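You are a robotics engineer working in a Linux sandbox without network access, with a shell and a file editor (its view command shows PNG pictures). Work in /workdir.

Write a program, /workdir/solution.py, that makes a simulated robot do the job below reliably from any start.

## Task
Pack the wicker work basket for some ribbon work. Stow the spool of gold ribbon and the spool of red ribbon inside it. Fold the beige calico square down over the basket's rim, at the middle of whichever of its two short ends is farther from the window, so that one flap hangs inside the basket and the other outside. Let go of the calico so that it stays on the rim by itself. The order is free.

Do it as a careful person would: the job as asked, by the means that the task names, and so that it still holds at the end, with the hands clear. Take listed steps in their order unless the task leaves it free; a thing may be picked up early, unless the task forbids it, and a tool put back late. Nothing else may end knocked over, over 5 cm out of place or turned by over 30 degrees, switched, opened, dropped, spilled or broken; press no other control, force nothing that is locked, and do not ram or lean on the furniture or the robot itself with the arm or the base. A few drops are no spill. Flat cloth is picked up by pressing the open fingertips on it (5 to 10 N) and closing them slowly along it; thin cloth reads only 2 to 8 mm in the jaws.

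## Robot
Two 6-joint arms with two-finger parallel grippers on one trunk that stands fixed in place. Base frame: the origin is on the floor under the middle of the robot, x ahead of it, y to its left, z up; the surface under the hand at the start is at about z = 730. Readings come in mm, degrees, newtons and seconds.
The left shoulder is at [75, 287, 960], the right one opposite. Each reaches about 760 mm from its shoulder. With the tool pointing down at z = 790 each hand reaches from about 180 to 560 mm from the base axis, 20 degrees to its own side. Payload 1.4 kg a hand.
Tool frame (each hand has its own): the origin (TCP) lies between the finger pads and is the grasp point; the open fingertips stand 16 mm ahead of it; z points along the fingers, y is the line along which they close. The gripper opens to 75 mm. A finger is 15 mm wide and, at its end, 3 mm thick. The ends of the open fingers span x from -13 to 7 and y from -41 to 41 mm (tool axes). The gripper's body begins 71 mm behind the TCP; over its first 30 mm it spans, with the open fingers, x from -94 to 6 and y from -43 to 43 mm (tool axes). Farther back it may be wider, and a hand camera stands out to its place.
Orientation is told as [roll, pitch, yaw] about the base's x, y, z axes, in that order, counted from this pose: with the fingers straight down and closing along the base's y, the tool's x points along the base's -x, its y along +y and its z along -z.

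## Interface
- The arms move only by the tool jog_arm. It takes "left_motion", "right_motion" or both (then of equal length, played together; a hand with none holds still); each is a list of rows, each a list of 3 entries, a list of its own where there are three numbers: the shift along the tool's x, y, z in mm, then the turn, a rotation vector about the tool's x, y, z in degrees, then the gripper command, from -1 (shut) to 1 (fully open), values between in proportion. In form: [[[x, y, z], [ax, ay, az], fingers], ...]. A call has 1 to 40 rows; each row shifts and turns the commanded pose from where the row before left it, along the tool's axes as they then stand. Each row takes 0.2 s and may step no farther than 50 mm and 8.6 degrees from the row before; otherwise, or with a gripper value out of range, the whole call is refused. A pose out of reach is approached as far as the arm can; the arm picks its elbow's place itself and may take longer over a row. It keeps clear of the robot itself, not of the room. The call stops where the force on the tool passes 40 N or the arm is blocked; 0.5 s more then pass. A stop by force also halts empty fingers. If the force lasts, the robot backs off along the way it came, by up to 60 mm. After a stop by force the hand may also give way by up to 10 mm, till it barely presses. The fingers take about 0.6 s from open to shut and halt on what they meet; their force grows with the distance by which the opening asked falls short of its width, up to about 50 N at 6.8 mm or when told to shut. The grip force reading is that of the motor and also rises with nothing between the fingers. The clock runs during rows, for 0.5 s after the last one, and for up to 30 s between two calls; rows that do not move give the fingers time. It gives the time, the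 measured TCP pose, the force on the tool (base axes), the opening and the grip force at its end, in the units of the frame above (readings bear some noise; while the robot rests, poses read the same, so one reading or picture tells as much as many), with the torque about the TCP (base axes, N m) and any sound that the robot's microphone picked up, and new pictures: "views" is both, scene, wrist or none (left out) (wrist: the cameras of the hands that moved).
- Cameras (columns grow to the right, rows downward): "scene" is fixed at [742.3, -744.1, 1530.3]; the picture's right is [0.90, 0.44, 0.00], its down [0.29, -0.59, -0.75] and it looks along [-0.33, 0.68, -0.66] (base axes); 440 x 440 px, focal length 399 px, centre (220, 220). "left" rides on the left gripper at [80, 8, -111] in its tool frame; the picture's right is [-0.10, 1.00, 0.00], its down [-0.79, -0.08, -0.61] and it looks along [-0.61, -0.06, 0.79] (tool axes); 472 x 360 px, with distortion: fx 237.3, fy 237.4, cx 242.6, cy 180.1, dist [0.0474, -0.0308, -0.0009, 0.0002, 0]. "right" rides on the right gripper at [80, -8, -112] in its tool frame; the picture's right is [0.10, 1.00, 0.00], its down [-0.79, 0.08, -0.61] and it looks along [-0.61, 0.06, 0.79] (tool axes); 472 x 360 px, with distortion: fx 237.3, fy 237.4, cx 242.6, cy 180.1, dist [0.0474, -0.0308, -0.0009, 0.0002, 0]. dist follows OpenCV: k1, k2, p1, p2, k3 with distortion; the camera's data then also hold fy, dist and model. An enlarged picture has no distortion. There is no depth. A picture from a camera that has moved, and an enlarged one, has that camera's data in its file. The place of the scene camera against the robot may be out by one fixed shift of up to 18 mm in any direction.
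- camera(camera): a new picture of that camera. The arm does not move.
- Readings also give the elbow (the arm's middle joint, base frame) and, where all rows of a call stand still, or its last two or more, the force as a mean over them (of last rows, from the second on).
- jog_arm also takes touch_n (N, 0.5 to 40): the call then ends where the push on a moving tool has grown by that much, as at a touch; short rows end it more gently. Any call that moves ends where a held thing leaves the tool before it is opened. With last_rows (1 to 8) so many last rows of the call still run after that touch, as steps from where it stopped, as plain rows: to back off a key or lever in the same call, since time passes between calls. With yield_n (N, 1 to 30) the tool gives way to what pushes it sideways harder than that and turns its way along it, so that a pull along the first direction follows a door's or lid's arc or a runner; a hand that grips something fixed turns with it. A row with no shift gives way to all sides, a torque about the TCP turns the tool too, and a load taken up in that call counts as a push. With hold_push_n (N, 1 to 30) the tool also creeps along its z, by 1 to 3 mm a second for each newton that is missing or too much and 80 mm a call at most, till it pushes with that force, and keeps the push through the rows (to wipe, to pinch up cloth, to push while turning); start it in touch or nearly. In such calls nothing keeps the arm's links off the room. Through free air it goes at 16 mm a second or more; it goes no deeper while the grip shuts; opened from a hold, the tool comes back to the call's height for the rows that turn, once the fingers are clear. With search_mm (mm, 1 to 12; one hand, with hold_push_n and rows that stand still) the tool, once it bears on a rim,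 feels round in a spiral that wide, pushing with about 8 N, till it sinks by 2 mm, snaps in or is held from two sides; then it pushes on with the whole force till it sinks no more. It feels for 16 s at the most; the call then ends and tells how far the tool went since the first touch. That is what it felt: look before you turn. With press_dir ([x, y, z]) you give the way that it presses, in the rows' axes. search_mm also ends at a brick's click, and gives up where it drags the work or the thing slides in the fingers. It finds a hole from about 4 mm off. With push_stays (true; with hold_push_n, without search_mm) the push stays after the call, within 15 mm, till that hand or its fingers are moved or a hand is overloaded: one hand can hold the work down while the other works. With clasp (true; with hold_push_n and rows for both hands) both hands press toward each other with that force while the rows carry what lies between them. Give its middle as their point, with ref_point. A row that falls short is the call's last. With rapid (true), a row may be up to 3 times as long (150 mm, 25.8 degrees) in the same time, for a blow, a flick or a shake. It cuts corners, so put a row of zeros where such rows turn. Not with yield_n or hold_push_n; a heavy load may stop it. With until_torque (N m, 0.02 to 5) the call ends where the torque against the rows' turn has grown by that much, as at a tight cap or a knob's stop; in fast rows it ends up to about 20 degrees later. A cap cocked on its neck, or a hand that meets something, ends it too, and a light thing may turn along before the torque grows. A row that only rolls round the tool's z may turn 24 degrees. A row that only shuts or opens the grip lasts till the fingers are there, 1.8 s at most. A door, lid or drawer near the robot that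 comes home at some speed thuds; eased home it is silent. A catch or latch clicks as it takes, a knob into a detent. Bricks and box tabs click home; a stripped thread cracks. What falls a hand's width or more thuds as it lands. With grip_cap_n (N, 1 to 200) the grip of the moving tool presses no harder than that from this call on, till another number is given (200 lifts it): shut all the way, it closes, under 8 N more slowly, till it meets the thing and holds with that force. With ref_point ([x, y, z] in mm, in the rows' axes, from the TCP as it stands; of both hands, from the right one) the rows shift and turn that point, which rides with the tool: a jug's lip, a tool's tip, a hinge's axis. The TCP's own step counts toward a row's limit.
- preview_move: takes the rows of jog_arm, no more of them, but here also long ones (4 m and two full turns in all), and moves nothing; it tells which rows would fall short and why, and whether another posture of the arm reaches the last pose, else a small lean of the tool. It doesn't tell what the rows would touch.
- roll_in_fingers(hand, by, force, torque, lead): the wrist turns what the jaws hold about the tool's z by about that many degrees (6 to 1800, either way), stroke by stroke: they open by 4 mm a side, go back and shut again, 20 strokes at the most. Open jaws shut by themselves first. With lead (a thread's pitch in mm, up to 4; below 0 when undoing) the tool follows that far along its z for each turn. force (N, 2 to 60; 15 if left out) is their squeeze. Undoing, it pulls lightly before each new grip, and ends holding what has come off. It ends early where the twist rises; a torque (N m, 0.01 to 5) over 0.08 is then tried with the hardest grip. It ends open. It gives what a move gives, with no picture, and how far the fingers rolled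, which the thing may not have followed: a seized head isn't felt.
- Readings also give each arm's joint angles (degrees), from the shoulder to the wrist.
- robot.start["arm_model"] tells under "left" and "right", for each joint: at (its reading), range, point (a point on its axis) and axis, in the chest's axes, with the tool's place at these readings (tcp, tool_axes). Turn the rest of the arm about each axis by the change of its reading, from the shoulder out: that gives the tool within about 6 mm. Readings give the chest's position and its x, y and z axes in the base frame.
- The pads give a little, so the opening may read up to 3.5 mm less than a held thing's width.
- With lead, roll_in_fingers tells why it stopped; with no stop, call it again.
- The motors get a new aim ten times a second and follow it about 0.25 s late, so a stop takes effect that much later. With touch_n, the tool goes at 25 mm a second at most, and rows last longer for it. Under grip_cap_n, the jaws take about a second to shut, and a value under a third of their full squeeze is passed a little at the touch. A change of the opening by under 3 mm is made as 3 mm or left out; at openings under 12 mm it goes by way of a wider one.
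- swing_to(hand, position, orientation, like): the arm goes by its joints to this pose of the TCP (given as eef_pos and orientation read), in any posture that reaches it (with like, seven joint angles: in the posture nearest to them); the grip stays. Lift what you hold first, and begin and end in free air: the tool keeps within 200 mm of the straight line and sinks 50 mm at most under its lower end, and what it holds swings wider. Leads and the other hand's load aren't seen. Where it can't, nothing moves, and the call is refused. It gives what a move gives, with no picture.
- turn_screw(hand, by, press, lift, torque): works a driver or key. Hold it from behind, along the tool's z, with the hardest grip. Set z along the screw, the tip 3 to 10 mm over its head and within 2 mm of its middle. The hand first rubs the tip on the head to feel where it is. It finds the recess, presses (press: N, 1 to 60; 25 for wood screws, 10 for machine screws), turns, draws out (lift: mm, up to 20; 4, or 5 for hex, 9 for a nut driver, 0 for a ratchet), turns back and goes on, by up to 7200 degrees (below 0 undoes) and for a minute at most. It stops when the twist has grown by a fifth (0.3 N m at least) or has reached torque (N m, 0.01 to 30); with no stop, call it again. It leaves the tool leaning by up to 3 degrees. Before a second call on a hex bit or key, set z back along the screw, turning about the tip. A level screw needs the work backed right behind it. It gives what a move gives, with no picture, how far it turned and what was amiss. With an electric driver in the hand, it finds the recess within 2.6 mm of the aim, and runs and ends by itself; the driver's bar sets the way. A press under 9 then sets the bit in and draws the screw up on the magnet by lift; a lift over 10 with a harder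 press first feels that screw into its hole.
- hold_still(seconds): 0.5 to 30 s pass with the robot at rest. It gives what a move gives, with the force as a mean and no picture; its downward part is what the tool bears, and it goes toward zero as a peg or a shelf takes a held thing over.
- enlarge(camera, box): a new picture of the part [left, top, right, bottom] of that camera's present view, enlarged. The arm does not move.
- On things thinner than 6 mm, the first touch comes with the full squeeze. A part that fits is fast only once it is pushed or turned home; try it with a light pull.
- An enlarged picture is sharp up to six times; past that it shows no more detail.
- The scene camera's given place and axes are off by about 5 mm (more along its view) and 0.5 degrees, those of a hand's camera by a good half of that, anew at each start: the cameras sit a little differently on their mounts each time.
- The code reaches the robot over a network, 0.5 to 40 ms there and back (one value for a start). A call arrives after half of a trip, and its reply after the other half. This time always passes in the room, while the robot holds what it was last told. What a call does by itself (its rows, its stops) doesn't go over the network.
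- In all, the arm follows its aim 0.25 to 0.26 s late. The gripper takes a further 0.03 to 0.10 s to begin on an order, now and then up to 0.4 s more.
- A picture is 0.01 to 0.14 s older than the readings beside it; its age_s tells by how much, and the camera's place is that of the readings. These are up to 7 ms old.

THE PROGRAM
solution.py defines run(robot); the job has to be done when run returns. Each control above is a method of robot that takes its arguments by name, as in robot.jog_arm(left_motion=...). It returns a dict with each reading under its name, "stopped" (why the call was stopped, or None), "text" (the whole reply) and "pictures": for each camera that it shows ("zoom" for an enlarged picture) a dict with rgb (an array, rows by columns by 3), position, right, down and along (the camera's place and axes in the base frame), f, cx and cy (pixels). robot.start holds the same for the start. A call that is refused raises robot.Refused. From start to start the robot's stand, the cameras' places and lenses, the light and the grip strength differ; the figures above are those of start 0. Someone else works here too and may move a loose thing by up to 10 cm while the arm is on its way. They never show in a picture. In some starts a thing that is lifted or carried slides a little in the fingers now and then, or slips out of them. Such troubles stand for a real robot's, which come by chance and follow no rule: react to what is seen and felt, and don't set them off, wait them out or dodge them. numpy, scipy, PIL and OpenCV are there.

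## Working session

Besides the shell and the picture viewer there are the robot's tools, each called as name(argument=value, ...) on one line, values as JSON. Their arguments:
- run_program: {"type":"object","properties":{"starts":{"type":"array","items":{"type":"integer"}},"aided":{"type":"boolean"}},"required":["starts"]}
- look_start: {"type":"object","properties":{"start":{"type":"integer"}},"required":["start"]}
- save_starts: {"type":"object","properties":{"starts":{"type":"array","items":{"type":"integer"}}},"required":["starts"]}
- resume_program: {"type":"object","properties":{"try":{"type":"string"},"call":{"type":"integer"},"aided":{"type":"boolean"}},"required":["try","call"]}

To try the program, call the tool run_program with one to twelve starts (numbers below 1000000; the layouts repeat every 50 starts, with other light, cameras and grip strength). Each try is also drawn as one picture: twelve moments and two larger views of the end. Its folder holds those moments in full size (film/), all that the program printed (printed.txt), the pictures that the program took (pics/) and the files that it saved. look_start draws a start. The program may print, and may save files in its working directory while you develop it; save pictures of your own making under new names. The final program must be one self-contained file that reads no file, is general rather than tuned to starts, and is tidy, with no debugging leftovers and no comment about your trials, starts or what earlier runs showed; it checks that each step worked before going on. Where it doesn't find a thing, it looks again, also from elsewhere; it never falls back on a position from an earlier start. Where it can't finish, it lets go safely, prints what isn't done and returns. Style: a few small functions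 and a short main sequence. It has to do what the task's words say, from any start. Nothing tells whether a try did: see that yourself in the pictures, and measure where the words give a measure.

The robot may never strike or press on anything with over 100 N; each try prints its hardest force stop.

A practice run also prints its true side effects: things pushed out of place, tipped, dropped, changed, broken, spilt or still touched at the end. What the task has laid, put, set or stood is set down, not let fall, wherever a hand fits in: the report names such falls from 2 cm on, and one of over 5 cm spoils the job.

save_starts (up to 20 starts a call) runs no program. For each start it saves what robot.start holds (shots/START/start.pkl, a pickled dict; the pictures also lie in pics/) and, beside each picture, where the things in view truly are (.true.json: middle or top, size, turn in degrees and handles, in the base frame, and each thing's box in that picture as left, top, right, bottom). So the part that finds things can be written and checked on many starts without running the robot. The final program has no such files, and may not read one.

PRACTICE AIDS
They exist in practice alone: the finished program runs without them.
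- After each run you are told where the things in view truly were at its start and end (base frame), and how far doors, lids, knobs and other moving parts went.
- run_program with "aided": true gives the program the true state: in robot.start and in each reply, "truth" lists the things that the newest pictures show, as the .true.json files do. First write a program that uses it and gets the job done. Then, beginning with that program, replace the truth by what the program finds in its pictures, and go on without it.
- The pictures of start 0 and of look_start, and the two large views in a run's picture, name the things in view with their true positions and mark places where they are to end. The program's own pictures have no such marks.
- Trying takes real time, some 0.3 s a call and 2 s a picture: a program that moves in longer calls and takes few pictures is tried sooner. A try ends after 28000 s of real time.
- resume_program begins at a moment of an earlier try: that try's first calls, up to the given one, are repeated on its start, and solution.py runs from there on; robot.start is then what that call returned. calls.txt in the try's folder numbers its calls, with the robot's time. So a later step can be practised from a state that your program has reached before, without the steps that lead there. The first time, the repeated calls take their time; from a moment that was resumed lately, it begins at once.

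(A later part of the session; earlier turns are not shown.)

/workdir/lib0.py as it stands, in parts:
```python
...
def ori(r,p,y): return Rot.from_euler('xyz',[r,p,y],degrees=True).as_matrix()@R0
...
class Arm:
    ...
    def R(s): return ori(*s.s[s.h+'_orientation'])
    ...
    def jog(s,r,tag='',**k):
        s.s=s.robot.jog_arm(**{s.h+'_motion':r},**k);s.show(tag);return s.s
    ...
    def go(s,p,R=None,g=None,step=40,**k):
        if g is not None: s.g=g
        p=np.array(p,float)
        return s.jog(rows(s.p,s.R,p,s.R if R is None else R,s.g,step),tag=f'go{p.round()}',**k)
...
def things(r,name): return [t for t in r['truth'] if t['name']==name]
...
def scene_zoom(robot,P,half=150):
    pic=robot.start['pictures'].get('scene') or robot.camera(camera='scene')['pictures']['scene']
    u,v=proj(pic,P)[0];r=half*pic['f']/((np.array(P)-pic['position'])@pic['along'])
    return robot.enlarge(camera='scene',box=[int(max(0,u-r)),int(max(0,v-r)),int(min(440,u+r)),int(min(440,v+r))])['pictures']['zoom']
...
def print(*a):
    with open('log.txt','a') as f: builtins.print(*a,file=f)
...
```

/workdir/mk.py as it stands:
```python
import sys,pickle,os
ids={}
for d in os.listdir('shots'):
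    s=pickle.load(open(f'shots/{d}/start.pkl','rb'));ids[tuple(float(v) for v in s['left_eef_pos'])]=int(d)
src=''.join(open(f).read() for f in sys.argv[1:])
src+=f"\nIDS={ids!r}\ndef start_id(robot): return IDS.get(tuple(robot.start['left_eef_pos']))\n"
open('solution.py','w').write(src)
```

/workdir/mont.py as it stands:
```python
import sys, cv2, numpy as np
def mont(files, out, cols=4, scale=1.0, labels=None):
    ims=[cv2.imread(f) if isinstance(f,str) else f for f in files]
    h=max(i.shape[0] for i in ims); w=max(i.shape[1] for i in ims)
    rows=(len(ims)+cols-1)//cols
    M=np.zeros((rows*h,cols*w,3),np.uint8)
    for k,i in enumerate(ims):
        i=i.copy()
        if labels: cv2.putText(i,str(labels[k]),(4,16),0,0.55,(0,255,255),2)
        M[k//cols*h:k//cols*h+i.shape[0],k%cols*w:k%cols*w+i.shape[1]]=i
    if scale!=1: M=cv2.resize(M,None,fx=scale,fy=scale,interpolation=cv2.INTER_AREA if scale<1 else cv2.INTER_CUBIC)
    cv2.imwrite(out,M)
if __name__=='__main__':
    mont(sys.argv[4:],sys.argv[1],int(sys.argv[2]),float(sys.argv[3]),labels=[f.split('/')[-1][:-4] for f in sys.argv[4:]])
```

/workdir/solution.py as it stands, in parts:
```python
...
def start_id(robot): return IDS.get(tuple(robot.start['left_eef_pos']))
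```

```bash
cd /workdir; cat runs/008_start10/log.txt | sed 's/ q \[[^]]*\]//' | grep -v '^go' | cut -c1-170; for s in 5 7 16; do echo $s; grep -e cloth -e pinch -e touch runs/008_start$s/log.txt | sed 's/ q \[[^]]*\]//' | cut -c1-170; done; python3 mont.py view/a.png 6 0.65 runs/008_start5/pics/*zoom.png runs/008_start7/pics/*zoom.png runs/008_start16/pics/*zoom.png
```

```text
camtouch left 5.7 [697.4, 103.2, 861.7] [0.8, -53.6, -0.6] F [-8.9, 3.2, -1.0] w 0.0 38.3 stopped in row 5 (left hand): the force on the tool changed by as much as was as
cam at [560.57712492 111.08262999 863.2378553 ]
floor left 12.8 [607.5, 136.2, 803.4] [14.7, -20.5, -27.4] F [-2.3, 0.2, -1.2] w 0.0 0.0 stopped in row 1 (left hand): the force on the tool changed by as much as was ask
tip at [614.18034814 137.3104024  788.90379514]
rim left 19.9 [567.3, 106.9, 828.4] [-1.4, -32.4, 0.8] F [-0.1, 0.1, 2.0] w 0.0 0.0 None
tip at [575.87529211 106.62878849 814.89478584]
table left 25.6 [493.3, -4.7, 784.1] [-0.8, -32.1, 0.7] F [-1.1, 1.1, 0.7] w 0.0 0.0 stopped in row 9 (left hand): the force on the tool changed by as much as was asked; 
tip at [501.80364324  -4.81951479 770.54737044]
5
touch left 7.2 [439.0, 201.5, 747.5] [0.0, 0.1, -90.3] F [2.0, -1.3, 0.9] w 30.4 0.1 stopped in row 8 (left hand): the force on the tool changed by as much as was asked; 
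pinch left 15.1 [447.7, 201.7, 745.1] [1.6, 0.5, -90.3] F [-3.1, 0.5, 9.4] w 0.0 38.8 None
   cloth [-145.   41.  731.] [[-251.0, 141.0, 731.0], [-249.0, -53.0, 732.0], [-52.0, -51.0, 733.0], [-55.0, 141.0, 732.0]] 1.0 737.0
   cloth [-145.   41.  731.] [[-251.0, 141.0, 731.0], [-249.0, -53.0, 732.0], [-51.0, -51.0, 733.0], [-55.0, 141.0, 732.0]] 1.0 734.0
   cloth [-145.   41.  731.] [[-251.0, 141.0, 731.0], [-249.0, -53.0, 732.0], [-51.0, -51.0, 733.0], [-55.0, 141.0, 732.0]] 1.0 734.0
   cloth [-145.   41.  731.] [[-251.0, 141.0, 731.0], [-249.0, -53.0, 732.0], [-51.0, -51.0, 733.0], [-55.0, 141.0, 732.0]] 1.0 734.0
   cloth [-145.   41.  731.] [[-251.0, 141.0, 731.0], [-249.0, -53.0, 732.0], [-51.0, -51.0, 733.0], [-55.0, 141.0, 732.0]] 1.0 734.0
   cloth [-145.   41.  731.] [[-251.0, 141.0, 731.0], [-249.0, -53.0, 732.0], [-51.0, -51.0, 733.0], [-55.0, 141.0, 732.0]] 1.0 734.0
   cloth [-145.   41.  731.] [[-251.0, 141.0, 731.0], [-249.0, -53.0, 732.0], [-51.0, -51.0, 733.0], [-55.0, 141.0, 732.0]] 1.0 734.0
7
touch left 6.9 [434.3, 151.3, 749.6] [-0.3, 0.1, -90.1] F [1.2, -0.6, 0.5] w 45.0 0.1 stopped in row 7 (left hand): the force on the tool changed by as much as was asked;
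pinch left 10.4 [441.0, 149.6, 746.4] [1.3, -0.3, -90.0] F [-3.1, 0.3, 8.8] w 1.6 30.9 None
   cloth [-139.   41.  732.] [[-241.0, 144.0, 731.0], [-243.0, -50.0, 732.0], [-47.0, -49.0, 733.0], [-44.0, 132.0, 731.0]] 0.97 741.0
   cloth [-56.  21. 795.] [[-75.0, 124.0, 731.0], [-121.0, -51.0, 732.0], [0.0, 14.0, 819.0], [5.0, 2.0, 839.0]] 0.43 889.0
   cloth [-10.   8. 806.] [[-21.0, 108.0, 731.0], [-54.0, -68.0, 732.0], [8.0, 7.0, 827.0], [36.0, -13.0, 842.0]] 0.31 900.0
   cloth [ 20.  11. 808.] [[-10.0, 83.0, 734.0], [-38.0, -49.0, 731.0], [54.0, -10.0, 794.0], [71.0, -3.0, 800.0]] 0.37 861.0
   cloth [ 20.  11. 787.] [[-8.0, 81.0, 743.0], [-19.0, -57.0, 739.0], [19.0, -12.0, 754.0], [34.0, -6.0, 753.0]] 0.32 828.0
   cloth [ 16.  11. 784.] [[-6.0, 85.0, 742.0], [-13.0, -57.0, 736.0], [20.0, -16.0, 752.0], [21.0, 1.0, 745.0]] 0.29 827.0
   cloth [ 16.  11. 784.] [[-6.0, 85.0, 742.0], [-10.0, -56.0, 734.0], [20.0, -25.0, 749.0], [21.0, 1.0, 745.0]] 0.3 829.0
16
touch left 7.2 [497.4, 153.4, 750.3] [-0.5, -0.1, -89.8] F [-2.0, 0.7, 0.1] w 21.6 0.1 stopped in row 7 (left hand): the force on the tool changed by as much as was asked
pinch left 11.1 [504.5, 152.1, 747.6] [1.1, 0.1, -89.8] F [-1.6, 0.3, 8.7] w 0.0 44.0 None
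   cloth [-145.   41.  731.] [[-251.0, 141.0, 731.0], [-249.0, -53.0, 732.0], [-52.0, -52.0, 733.0], [-54.0, 141.0, 732.0]] 1.0 734.0
   cloth [-145.   41.  731.] [[-251.0, 141.0, 731.0], [-249.0, -53.0, 732.0], [-52.0, -51.0, 733.0], [-55.0, 141.0, 732.0]] 1.0 734.0
   cloth [-145.   41.  731.] [[-251.0, 141.0, 731.0], [-249.0, -53.0, 732.0], [-52.0, -51.0, 733.0], [-55.0, 141.0, 732.0]] 1.0 734.0
   cloth [-145.   41.  731.] [[-251.0, 141.0, 731.0], [-249.0, -53.0, 732.0], [-52.0, -51.0, 733.0], [-55.0, 141.0, 732.0]] 1.0 734.0
   cloth [-145.   41.  731.] [[-251.0, 141.0, 731.0], [-249.0, -53.0, 732.0], [-52.0, -51.0, 733.0], [-55.0, 141.0, 732.0]] 1.0 734.0
   cloth [-145.   41.  731.] [[-251.0, 141.0, 731.0], [-249.0, -53.0, 732.0], [-52.0, -51.0, 733.0], [-55.0, 141.0, 732.0]] 1.0 734.0
   cloth [-145.   41.  731.] [[-251.0, 141.0, 731.0], [-249.0, -53.0, 732.0], [-52.0, -51.0, 733.0], [-55.0, 141.0, 732.0]] 1.0 734.0
```

View /workdir/view/a.png

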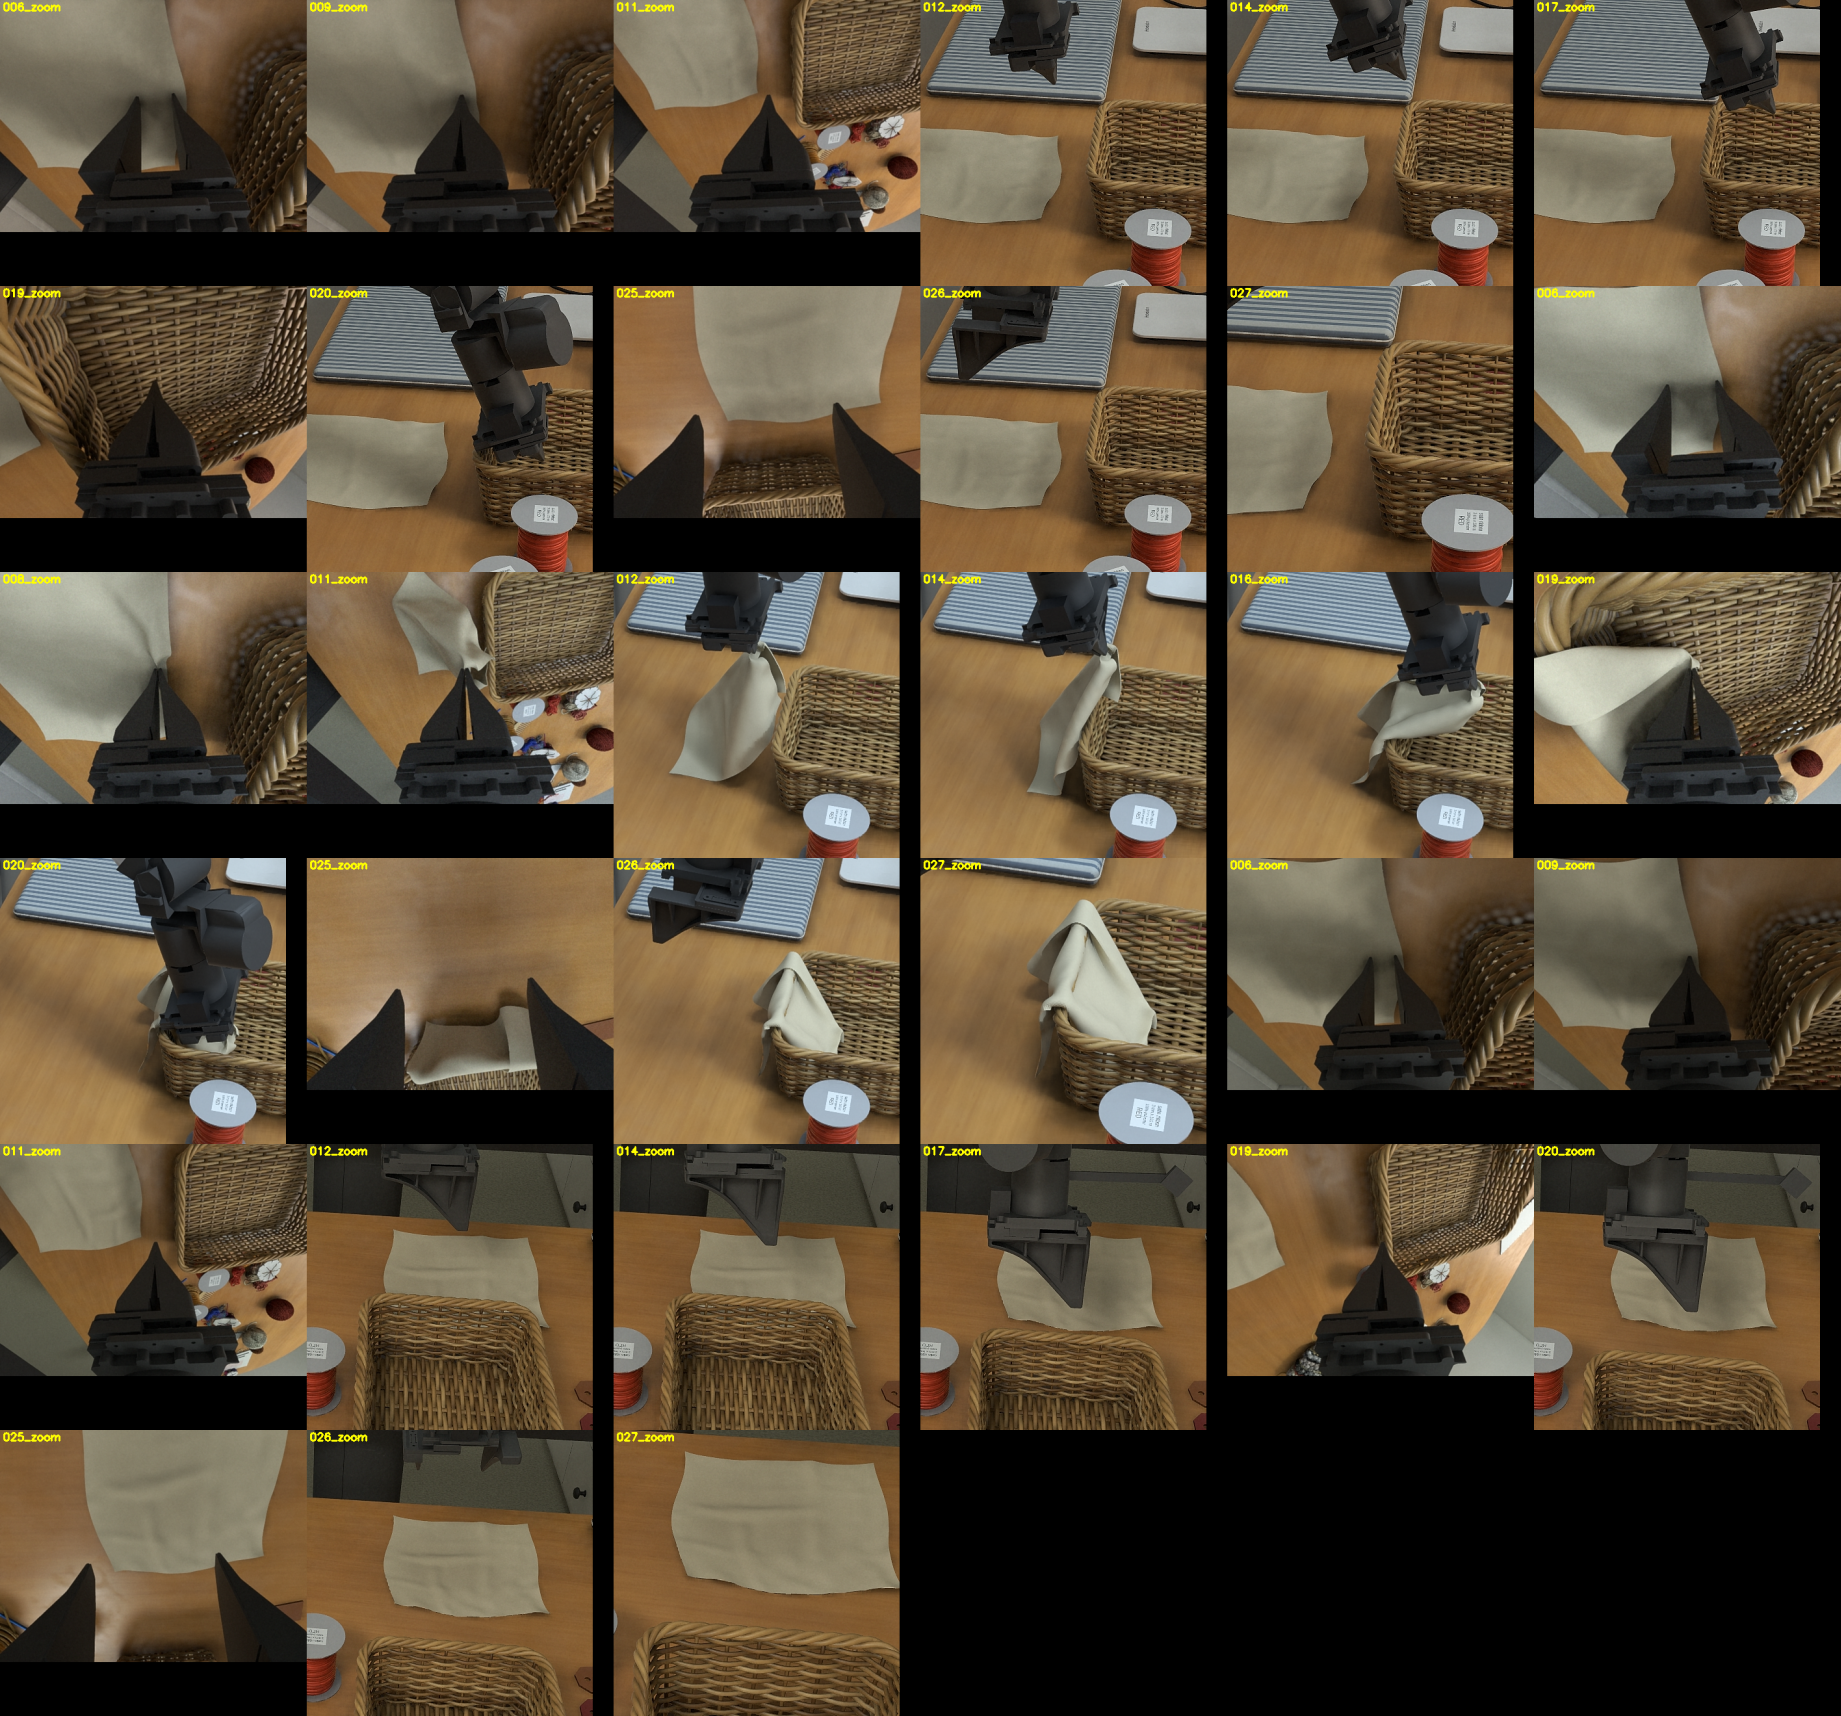

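```bash
cd /workdir; cat runs/008_start10/log.txt | cut -c1-230; grep -v cloth runs/008_start16/log.txt | tail -9 | cut -c1-230; python3 mont.py view/a.png 5 0.7 runs/008_start10/pics/*zoom.png
```

```text
go[639. 102. 912.] left 2.5 [632.2, 102.0, 912.7] [-0.4, -54.9, 0.1] F [-7.5, 3.7, 0.1] w 0.0 38.6 q [23.1, 42.7, 0.0, 76.0, 8.6, 108.5, 13.8] None
go[699. 102. 872.] left 3.5 [705.0, 100.7, 878.8] [-0.7, -56.4, 0.9] F [-15.5, 4.5, 0.1] w 0.0 38.9 q [20.6, 63.3, 0.0, 46.8, 15.2, 107.1, 12.2] None
go[699. 102. 872.] left 4.2 [693.2, 105.0, 857.4] [1.2, -53.0, -0.9] F [-7.6, 3.1, -1.2] w 0.0 39.3 q [20.5, 63.3, 0.0, 49.5, 16.2, 106.7, 12.2] None
camtouch left 5.7 [697.4, 103.2, 861.7] [0.8, -53.6, -0.6] F [-8.9, 3.2, -1.0] w 0.0 38.3 q [20.5, 64.1, 0.0, 47.4, 16.9, 106.7, 12.2] stopped in row 5 (left hand): the force on the tool changed by as much as was asked; the comman
cam at [560.57712492 111.08262999 863.2378553 ]
go[699. 102. 902.] left 6.7 [698.6, 102.9, 893.6] [0.6, -54.2, -0.6] F [0.1, -0.2, -1.9] w 0.0 38.7 q [20.5, 62.7, 0.0, 43.2, 21.8, 106.7, 12.0] None
go[645. 110. 870.] left 8.5 [656.7, 109.5, 874.8] [1.6, -39.5, -1.7] F [-3.3, 1.5, -1.6] w 0.0 0.1 q [20.2, 67.2, 0.0, 30.2, 45.0, 103.3, 14.6] stopped in row 4 (left hand): the force on the tool passed its limit at 40 N (the read
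go[645. 110. 870.] left 9.7 [615.0, 123.3, 807.6] [5.3, -27.0, -3.6] F [3.6, -1.0, -5.2] w 0.0 0.0 q [20.1, 70.5, 0.0, 34.6, 50.3, 102.5, 15.0] stopped in row 2 (left hand): the force on the tool passed its limit at 40 N (the read
go[645. 110. 870.] left 11.0 [618.9, 127.6, 827.0] [11.7, -26.4, -19.0] F [2.8, -1.7, -2.2] w 0.0 0.1 q [20.5, 69.5, 0.0, 32.8, 51.6, 102.4, 1.4] stopped in row 4 (left hand): the force on the tool passed its limit at 40 N (the re
go[645. 110. 790.] left 12.1 [609.2, 135.1, 807.6] [14.7, -21.1, -27.5] F [-0.5, 1.2, -5.0] w 0.0 0.1 q [20.7, 71.0, 0.0, 33.8, 52.6, 102.2, -6.5] stopped in row 3 (left hand): the force on the tool passed its limit at 40 N (the r
floor left 12.8 [607.5, 136.2, 803.4] [14.7, -20.5, -27.4] F [-2.3, 0.2, -1.2] w 0.0 0.0 q [20.7, 71.3, 0.0, 33.9, 52.7, 102.2, -6.5] stopped in row 1 (left hand): the force on the tool changed by as much as was asked; the command
tip at [614.18034814 137.3104024  788.90379514]
go[645. 110. 870.] left 13.9 [596.7, 141.2, 788.4] [16.7, -14.3, -36.7] F [4.9, -2.9, -3.2] w 0.0 0.0 q [21.3, 73.3, 0.0, 33.2, 55.3, 102.3, -15.3] stopped in row 3 (left hand): the force on the tool passed its limit at 40 N (the 
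go[562. 110. 870.] left 15.6 [564.0, 111.9, 883.5] [-0.4, -31.3, -0.1] F [11.4, -3.9, 1.1] w 0.0 0.0 q [22.3, 44.7, 0.0, 67.0, 38.8, 101.0, 19.2] None
go[562. 110. 870.] left 16.4 [567.8, 110.3, 881.8] [-1.1, -31.9, 0.7] F [7.7, -3.3, 1.5] w 0.0 0.1 q [22.3, 45.2, 0.0, 66.8, 37.9, 100.9, 19.8] None
rim left 19.9 [567.3, 106.9, 828.4] [-1.4, -32.4, 0.8] F [-0.1, 0.1, 2.0] w 0.0 0.0 q [22.6, 48.1, 0.0, 74.3, 26.9, 101.0, 20.0] None
tip at [575.87529211 106.62878849 814.89478584]
go[562. 110. 870.] left 20.9 [559.6, 110.5, 858.6] [0.2, -29.1, 0.0] F [-5.7, 2.2, -2.0] w 0.0 0.0 q [22.6, 47.3, 0.0, 67.4, 38.2, 101.0, 20.0] None
go[485.   0. 870.] left 22.2 [483.3, 3.7, 867.3] [0.5, -29.0, -0.6] F [-2.9, 2.8, -2.4] w 0.0 0.1 q [37.9, 44.7, 0.0, 69.5, 42.3, 107.5, 33.8] None
go[485.   0. 790.] left 23.2 [491.1, -4.4, 801.6] [-1.0, -31.4, 0.4] F [1.1, 0.1, 2.1] w 0.0 0.1 q [38.3, 49.8, 0.0, 76.7, 27.5, 108.2, 34.2] None
table left 25.6 [493.3, -4.7, 784.1] [-0.8, -32.1, 0.7] F [-1.1, 1.1, 0.7] w 0.0 0.0 q [38.4, 51.7, 0.0, 77.6, 24.2, 108.9, 34.4] stopped in row 9 (left hand): the force on the tool changed by as much as was asked; the commanded p
tip at [501.80364324  -4.81951479 770.54737044]
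go[485.   0. 870.] left 26.7 [485.2, 0.3, 858.7] [0.7, -29.7, -0.3] F [-3.8, 3.7, -1.4] w 0.0 0.1 q [38.3, 45.7, 0.0, 69.9, 40.6, 108.3, 34.3] None
touch left 7.2 [497.4, 153.4, 750.3] [-0.5, -0.1, -89.8] F [-2.0, 0.7, 0.1] w 21.6 0.1 q [23.4, 59.9, 0.0, 67.7, 52.9, 89.7, -66.4] stopped in row 7 (left hand): the force on the tool changed by as much as was asked; the commanded
pinch left 11.1 [504.5, 152.1, 747.6] [1.1, 0.1, -89.8] F [-1.6, 0.3, 8.7] w 0.0 44.0 q [23.6, 60.4, 0.0, 67.3, 51.3, 90.5, -66.2] None
path[514. 110. 936.] left 14.4 [513.6, 112.3, 901.9] [12.0, -0.2, -90.3] F [-3.4, 2.6, -2.0] w 0.0 43.7 q [28.9, 46.7, 0.0, 57.9, 64.7, 95.6, -61.9] None
path[558. 110. 915.] left 15.8 [555.8, 109.5, 916.1] [25.1, 0.2, -89.3] F [5.8, -2.4, 1.0] w 0.0 44.4 q [29.0, 45.1, 0.0, 61.2, 51.7, 102.3, -62.8] None
path[636. 110. 870.] left 17.9 [622.2, 107.4, 887.1] [25.6, 0.3, -90.3] F [-3.3, 1.3, -0.6] w 0.0 44.0 q [25.8, 71.7, 0.0, 17.9, 67.1, 100.9, -66.8] None
path[629. 110. 784.] left 18.9 [631.0, 109.1, 883.1] [26.9, -0.3, -90.3] F [-4.5, 1.7, 0.7] w 0.0 43.8 q [25.2, 72.5, 0.0, 17.7, 65.0, 100.7, -67.3] None
 left 20.7 [630.4, 108.8, 881.7] [26.6, -0.3, -90.3] F [0.7, -0.5, -0.2] w 22.1 0.1 q [25.3, 73.4, 0.0, 16.1, 66.0, 100.6, -67.3] None
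path[598. 110. 935.] left 22.4 [600.4, 114.5, 921.6] [23.7, 0.1, -90.4] F [-5.9, 2.9, -1.3] w 22.1 0.0 q [25.9, 62.2, 0.0, 27.9, 68.3, 100.0, -66.4] None
go[415. 110. 900.] left 25.7 [414.0, 108.6, 899.2] [0.7, -0.1, -0.5] F [8.7, -4.9, 1.2] w 74.9 0.0 q [26.0, 40.4, 0.0, 68.2, 71.5, 90.7, 25.5] None
```

View /workdir/view/a.png

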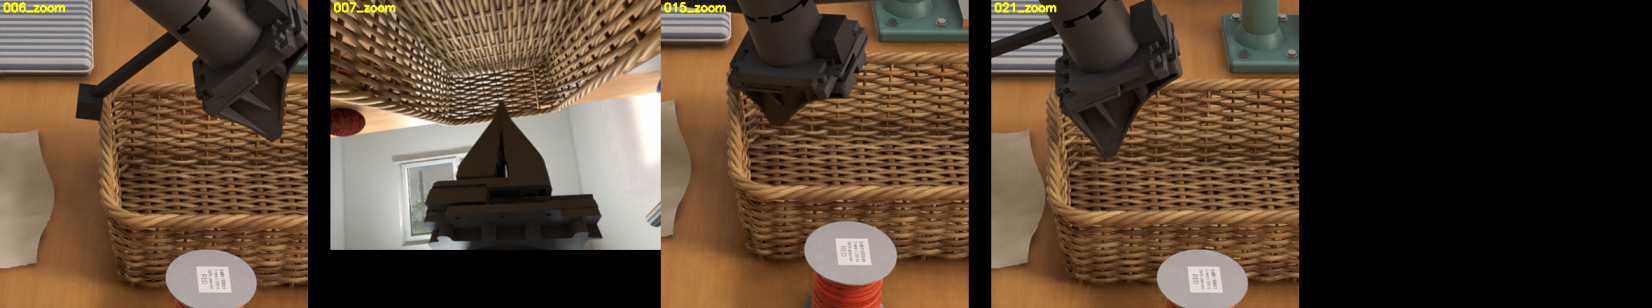

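```bash
cd /workdir; cat > e4.py <<'E'
def lean(t,yaw,dirn=0): 
    a=np.radians(dirn);return Rot.from_rotvec(np.array([np.sin(a),-np.cos(a),0])*t,degrees=True).as_matrix()@ori(0,0,yaw)
def descend(L,n,mark,off):
    for i in range(n):
        L.s=L.robot.jog_arm(left_motion=[[(L.R.T@[0,0,-2.5]).tolist(),[0,0,0],L.g]]*2)
        print(mark,(L.p+L.R@off).round(1),L.s['left_wrist_force'],L.s['stopped'],things(L.s,'work basket')[0]['centre'])
def probe(robot,L,b):
    Q=ori(0,-55,0)
    cam=Q@[80,8,-111]
    p=np.array([b[0]-143,b[1],820+40])-cam
    L.go(p+[-60,0,40],Q,g=-1);L.go(p,Q,step=15)
    descend(L,11,'cam',[80,8,-111])
    scene_zoom(robot,(b+[-120,0,50]),130)
    L.go(p+[0,0,30],Q,step=15)
    Q=lean(20,-90)
    p=np.array([b[0]-70,b[1],870]);L.go(p,Q,step=15);L.go(p+[0,0,-90],Q,step=15)
    descend(L,9,'floor',[0,0,16]);scene_zoom(robot,(b+[-100,0,20]),130)
    L.go(p,Q,step=15)
    p=np.array([b[0]-150,b[1],860]);L.go(p,Q,step=15)
    descend(L,8,'rim',[0,0,16]);scene_zoom(robot,(b+[-100,0,20]),130)
    L.go(p+[0,0,30],Q,step=15)
def run(robot):
    s=robot.start;sid=start_id(robot)
    b=np.array(things(s,'work basket')[0]['centre'])
    L=Arm(robot,'left')
    if sid==9: return probe(robot,L,b)
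    Q=lean(20,-90)
    p=np.array([b[0]-143,b[1],880]);L.go(p,Q,g=.2,step=25)
    if sid==16:
        Q=lean(42,-90)
        L.go(p+[50,0,0],Q,step=15);L.go(p+[85,0,0],Q,step=15)
        b=np.array(things(robot.camera(camera='scene'),'work basket')[0]['centre']);print(b)
        p=np.array([b[0]-143,b[1],880]);L.go(p+Q[:,2]*[-30,0,0],Q,step=15)
    L.go(p+[0,0,-65],Q,step=10)
    L.jog([[[0,0,0],[0,0,0],-1]]*4,grip_cap_n=15);L.g=-1
    scene_zoom(robot,(b+[-100,0,20]),170)
    L.go(L.p+([-90,0,0] if sid==16 else [0,70,0]),step=8)
    scene_zoom(robot,(b+[-100,0,20]),170)
    L.jog([[[0,0,0],[0,0,0],.2]]*2);L.g=.2
    L.go(L.p+[-30,0,70],step=15)
E
python3 mk.py lib0.py e4.py
```

```text
(no output)
```

run_program(starts=[9,2,16], aided=true)

```text
start 9: the program ran to its end; ended at 41 s after 39 calls; force stops 0; side effects: none; picture: runs/009_start9/film.png
truly, at the start (base frame, mm): ribbon spool middle [506.0, -93.0, 765.0], turned 32.0 degrees; work basket middle [605.0, 160.0, 775.0], turned 0.0 degrees; ribbon spool middle [540.0, 15.0, 765.0], turned -90.0 degrees; calico square middle [310.0, 201.0, 731.0], its own corners [[204.0, 301.0, 731.0], [206.0, 107.0, 732.0], [403.0, 108.0, 733.0], [401.0, 301.0, 732.0]], 100% lying open; woven pouch middle [293.0, -347.0, 747.0]; dotted lining middle [265.0, -478.0, 733.0], its own corners [[167.0, -412.0, 733.0], [268.0, -590.0, 734.0], [353.0, -521.0, 736.0], [273.0, -389.0, 746.0]], 100% lying open; gold strap middle [384.0, -252.0, 760.0]; flowered ribbon end middle [451.0, -418.0, 734.0]; gold strap end middle [270.0, -238.0, 732.0]; woven pouch middle [365.0, -226.0, 748.0]; flowered ribbon middle [514.0, -433.0, 734.0]; crochet hook middle [460.0, -66.0, 732.0], turned -90.0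 degrees; leather tag middle [505.0, 344.0, 731.0], turned -82.0 degrees; gold ribbon middle [427.0, -108.0, 731.0]; leather tag middle [557.0, 340.0, 731.0], turned -91.0 degrees; sparkly teal yarn hank middle [594.0, -276.0, 734.0]
truly, at the end (base frame, mm): ribbon spool middle [506.0, -93.0, 765.0], turned 32.0 degrees; work basket middle [629.0, 200.0, 775.0], turned 0.0 degrees; ribbon spool middle [540.0, 15.0, 765.0], turned -90.0 degrees; calico square middle [310.0, 201.0, 731.0], its own corners [[204.0, 301.0, 731.0], [206.0, 107.0, 732.0], [403.0, 108.0, 733.0], [401.0, 301.0, 732.0]], 100% lying open; leather tag middle [505.0, 344.0, 731.0], turned -82.0 degrees; leather tag middle [557.0, 340.0, 731.0], turned -91.0 degrees; leather tag middle [599.0, 336.0, 731.0], turned -100.0 degrees; crochet hook middle [460.0, -66.0, 732.0], turned -90.0 degrees; woven pouch middle [293.0, -347.0, 747.0]; dotted lining middle [265.0, -478.0, 733.0], its own corners [[167.0, -412.0, 733.0], [268.0, -590.0, 734.0], [353.0, -521.0, 736.0], [273.0, -389.0, 746.0]], 100% lying open; mustard-yellow yarn hank middle [670.0, -2.0, 737.0], turned -90.0 degrees; gold ribbon middle [427.0, -108.0, 731.0]; rust-red yarn hank middle [645.0, -50.0, 739.0]; gold strap middle [384.0, -252.0, 760.0]; flowered ribbon end middle [451.0, -418.0, 734.0]; weaving comb middle [576.0, -98.0, 732.0], turned -90.0 degrees

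start 2: the program ran to its end; ended at 14 s after 8 calls; force stops 0; side effects: none; picture: runs/009_start2/film.png
truly, at the start (base frame, mm): ribbon spool middle [556.0, -193.0, 765.0], turned 32.0 degrees; work basket middle [655.0, 60.0, 775.0], turned 0.0 degrees; ribbon spool middle [590.0, -85.0, 765.0], turned -90.0 degrees; calico square middle [360.0, 101.0, 731.0], its own corners [[254.0, 201.0, 731.0], [256.0, 7.0, 732.0], [453.0, 8.0, 733.0], [451.0, 201.0, 732.0]], 100% lying open; woven pouch middle [343.0, -447.0, 747.0]; dotted lining middle [315.0, -578.0, 733.0], its own corners [[217.0, -512.0, 733.0], [318.0, -690.0, 734.0], [403.0, -621.0, 736.0], [323.0, -489.0, 746.0]], 100% lying open; gold strap end middle [320.0, -338.0, 732.0]; gold strap middle [434.0, -352.0, 760.0]; woven pouch middle [415.0, -326.0, 748.0]; flowered ribbon end middle [501.0, -518.0, 734.0]; flowered ribbon middle [564.0, -533.0, 734.0]; leather tag middle [555.0, 244.0, 731.0], turned -82.0 degrees; gold ribbon middle [477.0, -208.0, 731.0]; crochet hook middle [510.0, -166.0, 732.0], turned -90.0 degrees
truly, at the end (base frame, mm): ribbon spool middle [556.0, -193.0, 765.0], turned 32.0 degrees; work basket middle [730.0, 63.0, 775.0], turned 0.0 degrees; ribbon spool middle [590.0, -85.0, 765.0], turned -90.0 degrees; calico square middle [360.0, 101.0, 731.0], its own corners [[254.0, 201.0, 731.0], [256.0, 7.0, 732.0], [453.0, 8.0, 733.0], [451.0, 201.0, 732.0]], 100% lying open; leather tag middle [555.0, 244.0, 731.0], turned -82.0 degrees; leather tag middle [607.0, 240.0, 731.0], turned -91.0 degrees; leather tag middle [649.0, 236.0, 731.0], turned -100.0 degrees; woven pouch middle [343.0, -447.0, 747.0]; dotted lining middle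 [315.0, -578.0, 733.0], its own corners [[217.0, -512.0, 733.0], [318.0, -690.0, 734.0], [403.0, -621.0, 736.0], [323.0, -489.0, 746.0]], 100% lying open; gold strap end middle [320.0, -338.0, 732.0]; crochet hook middle [510.0, -166.0, 732.0], turned -90.0 degrees; gold strap middle [434.0, -352.0, 760.0]; yarn strand middle [706.0, -90.0, 731.0]; woven pouch middle [415.0, -326.0, 748.0]; mustard-yellow yarn hank middle [720.0, -102.0, 737.0], turned -90.0 degrees; gold ribbon middle [477.0, -208.0, 731.0]

start 16: the program ran to its end; ended at 19 s after 12 calls; force stops 0; side effects: basket was pushed out of place; picture: runs/009_start16/film.png
truly, at the start (base frame, mm): ribbon spool middle [606.0, -143.0, 765.0], turned 32.0 degrees; work basket middle [705.0, 110.0, 775.0], turned 0.0 degrees; ribbon spool middle [640.0, -35.0, 765.0], turned -90.0 degrees; calico square middle [410.0, 151.0, 731.0], its own corners [[304.0, 251.0, 731.0], [306.0, 57.0, 732.0], [503.0, 58.0, 733.0], [501.0, 251.0, 732.0]], 100% lying open; woven pouch middle [393.0, -397.0, 747.0]; dotted lining middle [365.0, -528.0, 733.0], its own corners [[267.0, -462.0, 733.0], [368.0, -640.0, 734.0], [453.0, -571.0, 736.0], [373.0, -439.0, 746.0]], 100% lying open; gold strap end middle [370.0, -288.0, 732.0]; gold strap middle [484.0, -302.0, 760.0]; woven pouch middle [465.0, -276.0, 748.0]; flowered ribbon end middle [551.0, -468.0, 734.0]; leather tag middle [605.0, 294.0, 731.0], turned -82.0 degrees; flowered ribbon middle [614.0, -483.0, 734.0]
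truly, at the end (base frame, mm): ribbon spool middle [606.0, -143.0, 765.0], turned 32.0 degrees; work basket middle [633.0, 115.0, 775.0], turned 1.0 degrees; ribbon spool middle [640.0, -35.0, 765.0], turned -90.0 degrees; calico square middle [409.0, 151.0, 732.0], its own corners [[304.0, 251.0, 731.0], [306.0, 57.0, 732.0], [497.0, 59.0, 737.0], [501.0, 248.0, 731.0]], 98% lying open; leather tag middle [605.0, 294.0, 731.0], turned -82.0 degrees; woven pouch middle [393.0, -397.0, 747.0]; crochet hook middle [560.0, -116.0, 732.0], turned -90.0 degrees; dotted lining middle [365.0, -528.0, 733.0], its own corners [[267.0, -462.0, 733.0], [368.0, -640.0, 734.0], [453.0, -571.0, 736.0], [373.0, -439.0, 746.0]], 100% lying open; leather tag middle [657.0, 290.0, 731.0], turned -91.0 degrees; gold ribbon middle [527.0, -158.0, 731.0]; gold strap end middle [370.0, -288.0, 732.0]; leather tag middle [699.0, 286.0, 731.0], turned -100.0 degrees; gold strap middle [484.0, -302.0, 760.0]; woven pouch middle [465.0, -276.0, 748.0]; weaving comb middle [676.0, -148.0, 732.0], turned -90.0 degrees; yarn strand middle [756.0, -40.0, 731.0]
```

```bash
cd /workdir; for s in 9 2 16; do echo $s; cat runs/009_start$s/log.txt | cut -c1-170; done; python3 mont.py view/a.png 4 0.8 runs/009_start*/pics/*zoom.png
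```

```text
9
go[539. 152. 902.] left 2.1 [537.7, 148.3, 907.1] [-1.4, -55.3, 0.9] F [-3.9, 1.2, 1.9] w 0.0 40.0 q [22.2, 21.4, 0.0, 111.8, -6.6, 107.5, 13.6] None
go[599. 152. 862.] left 3.9 [596.7, 155.7, 859.4] [1.1, -54.8, -0.6] F [-6.9, 1.0, 0.6] w 0.0 40.8 q [18.9, 36.9, 0.0, 99.3, -9.4, 106.0, 10.9] None
cam [461.  163.  855.5] [-2.7, -0.7, 1.2] None [605.0, 160.0, 775.0]
cam [462.  162.9 850. ] [-2.5, 0.3, 1.7] None [605.0, 160.0, 775.0]
cam [463.7 162.1 846. ] [-0.6, -0.9, 2.5] None [605.0, 160.0, 775.0]
cam [464.4 162.  841.1] [-1.0, -0.1, 1.9] None [605.0, 160.0, 775.0]
cam [464.7 162.4 837.2] [1.2, -0.8, 2.3] None [605.0, 160.0, 775.0]
cam [464.5 162.4 833.5] [-2.1, -0.8, 4.2] None [605.0, 160.0, 775.0]
cam [464.4 162.4 833.3] [-0.2, -0.3, 5.9] None [605.0, 160.0, 775.0]
cam [464.3 162.2 832.6] [-1.1, -0.3, 8.7] None [605.0, 160.0, 775.0]
cam [464.3 162.1 832.2] [-3.5, 0.3, 11.9] None [605.0, 160.0, 775.0]
cam [464.5 162.2 832. ] [-5.3, 1.0, 13.7] None [605.0, 160.0, 775.0]
cam [464.5 162.4 831.6] [-6.6, 0.5, 15.6] None [605.0, 160.0, 775.0]
go[599. 152. 892.] left 15.2 [593.7, 155.8, 847.0] [1.8, -52.9, -1.3] F [-0.6, 0.0, -4.1] w 0.0 40.4 q [19.0, 38.3, 0.0, 98.7, -8.1, 105.8, 11.0] None
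go[535. 160. 870.] left 18.5 [537.5, 160.8, 883.0] [21.6, -1.2, -89.1] F [-3.7, 2.3, -0.8] w 0.0 40.4 q [23.5, 38.3, 0.0, 79.1, 42.3, 97.8, -66.8] None
go[535. 160. 780.] left 20.4 [541.2, 159.1, 799.4] [21.8, 0.1, -90.0] F [-4.9, 3.2, 7.1] w 0.0 40.7 q [23.8, 46.3, 0.0, 85.6, 28.1, 98.7, -67.7] None
floor [550.  158.1 783.3] [-2.4, 1.0, 7.7] None [646.0, 207.0, 776.0]
floor [552.2 157.7 782.3] [-6.0, 1.1, 8.4] None [646.0, 206.0, 778.0]
floor [557.5 154.6 780. ] [-4.3, 2.5, 8.7] None [646.0, 204.0, 781.0]
floor [561.5 152.4 776.9] [-4.9, 2.0, 10.5] None [646.0, 202.0, 785.0]
floor [562.8 150.5 774.8] [-2.0, 0.7, 10.8] None [646.0, 200.0, 788.0]
floor [563.1 150.7 774.4] [-4.3, 1.0, 14.0] None [646.0, 200.0, 788.0]
floor [563.3 150.8 774.1] [-2.8, 0.6, 15.2] None [646.0, 200.0, 788.0]
floor [563.6 150.5 774. ] [-3.8, 1.8, 16.3] None [646.0, 200.0, 788.0]
floor [563.8 151.3 773.7] [-1.5, 0.7, 18.5] None [647.0, 200.0, 787.0]
go[535. 160. 870.] left 30.4 [513.9, 170.9, 805.6] [13.2, 3.2, -90.1] F [2.9, -0.8, -2.1] w 0.0 40.2 q [23.6, 46.2, 0.0, 82.2, 40.6, 98.1, -67.7] None
go[455. 160. 860.] left 32.1 [457.8, 156.5, 865.5] [20.3, -0.4, -90.7] F [4.5, -2.9, -1.6] w 0.0 40.6 q [28.7, 25.8, 0.0, 102.8, 33.2, 99.1, -63.4] None
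rim [464.7 155.6 848.6] [3.3, -0.1, 0.4] None [629.0, 200.0, 775.0]
rim [464.8 155.4 846.3] [0.4, -0.5, 1.4] None [629.0, 200.0, 775.0]
rim [465.  155.  844.4] [0.8, -0.1, 1.5] None [629.0, 200.0, 775.0]
rim [465.1 155.4 840.1] [2.4, -0.8, 1.7] None [629.0, 200.0, 775.0]
rim [465.3 154.9 834.5] [-0.1, -0.3, 1.9] None [629.0, 200.0, 775.0]
rim [464.6 154.8 830.4] [0.1, -0.1, 1.1] None [629.0, 200.0, 775.0]
rim [465.2 154.9 825.5] [0.0, 0.3, 2.3] None [629.0, 200.0, 775.0]
rim [464.9 154.7 820. ] [-1.5, 1.2, 1.6] None [629.0, 200.0, 775.0]
go[455. 160. 890.] left 40.8 [451.0, 160.8, 876.9] [18.4, 0.7, -90.0] F [-0.9, 1.7, -2.2] w 0.0 40.3 q [28.7, 25.0, 0.0, 100.7, 38.3, 99.4, -62.7] None
2
go[512.  60. 880.] left 3.4 [509.6, 58.6, 885.4] [20.2, -0.2, -89.8] F [4.4, -4.1, 1.4] w 45.1 0.1 q [36.0, 47.0, 0.0, 63.1, 53.3, 101.6, -55.5] None
go[512.  60. 815.] left 5.5 [515.6, 60.0, 817.4] [20.5, -0.2, -89.9] F [-0.7, -0.6, 2.1] w 45.1 0.0 q [35.5, 51.7, 0.0, 70.4, 40.9, 101.6, -56.1] None
 left 9.3 [515.7, 60.5, 816.0] [20.5, -0.1, -90.1] F [-1.4, 0.9, 1.0] w 0.0 0.0 q [35.5, 51.8, 0.0, 70.7, 40.6, 101.6, -56.4] None
go[516. 130. 816.] left 11.6 [511.4, 133.0, 803.4] [19.1, 0.9, -89.8] F [4.2, -3.3, -1.9] w 0.0 0.0 q [28.3, 44.8, 0.0, 86.4, 32.2, 99.7, -63.1] None
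 left 12.7 [511.2, 132.5, 803.5] [19.1, 0.8, -90.0] F [2.2, -1.4, -1.2] w 45.1 0.1 q [28.3, 44.8, 0.0, 86.5, 32.1, 99.6, -63.2] None
go[481. 132. 874.] left 14.4 [485.5, 132.8, 874.5] [19.4, 0.2, -90.3] F [9.2, -4.0, -1.7] w 45.1 0.1 q [29.7, 33.3, 0.0, 88.6, 41.1, 99.5, -62.0] None
16
go[562. 110. 880.] left 3.3 [559.5, 107.9, 882.2] [19.9, 0.0, -89.8] F [-9.7, 3.5, -1.4] w 45.1 0.1 q [28.1, 52.0, 0.0, 54.8, 55.6, 99.3, -63.1] None
go[612. 110. 880.] left 4.8 [613.8, 109.0, 869.5] [41.2, 0.0, -90.3] F [4.5, -2.5, 1.3] w 45.1 0.2 q [27.8, 48.6, 0.0, 74.1, 19.5, 107.7, -68.6] None
go[647. 110. 880.] left 6.0 [647.2, 112.7, 892.0] [43.3, -0.3, -89.8] F [-12.7, 6.1, -0.7] w 45.1 0.0 q [26.0, 53.2, 0.0, 61.6, 24.9, 107.4, -70.1] None
[705. 110. 775.]
go[542. 110. 880.] left 8.1 [543.6, 111.8, 871.8] [40.8, 0.3, -90.3] F [6.2, -3.1, -1.6] w 45.1 0.1 q [31.8, 35.7, 0.0, 95.8, 12.4, 110.2, -65.3] None
go[562. 110. 815.] left 9.8 [558.9, 107.1, 822.7] [42.5, -0.3, -90.0] F [-4.8, 3.8, 1.3] w 45.1 0.1 q [31.4, 43.7, 0.0, 95.8, 2.4, 110.4, -65.6] None
 left 12.9 [559.4, 107.6, 821.7] [42.4, -0.2, -90.0] F [-3.2, 1.2, 1.7] w 19.2 15.2 q [31.4, 43.9, 0.0, 95.6, 2.5, 110.4, -65.6] None
go[469. 108. 822.] left 15.9 [476.5, 107.1, 820.6] [43.3, -0.6, -89.8] F [4.6, -1.0, -0.2] w 18.2 9.6 q [37.9, 32.8, 0.0, 116.6, -6.2, 114.6, -59.9] None
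 left 17.4 [476.9, 107.6, 820.5] [43.3, -0.6, -89.8] F [0.9, 0.2, 0.7] w 45.1 0.1 q [37.8, 32.9, 0.0, 116.6, -6.3, 114.6, -60.0] None
go[447. 108. 890.] left 19.1 [442.6, 107.7, 885.6] [42.2, -0.1, -90.0] F [2.5, 0.1, -4.0] w 45.1 0.1 q [41.1, 19.3, 0.0, 117.9, 8.4, 116.2, -57.1] None
```

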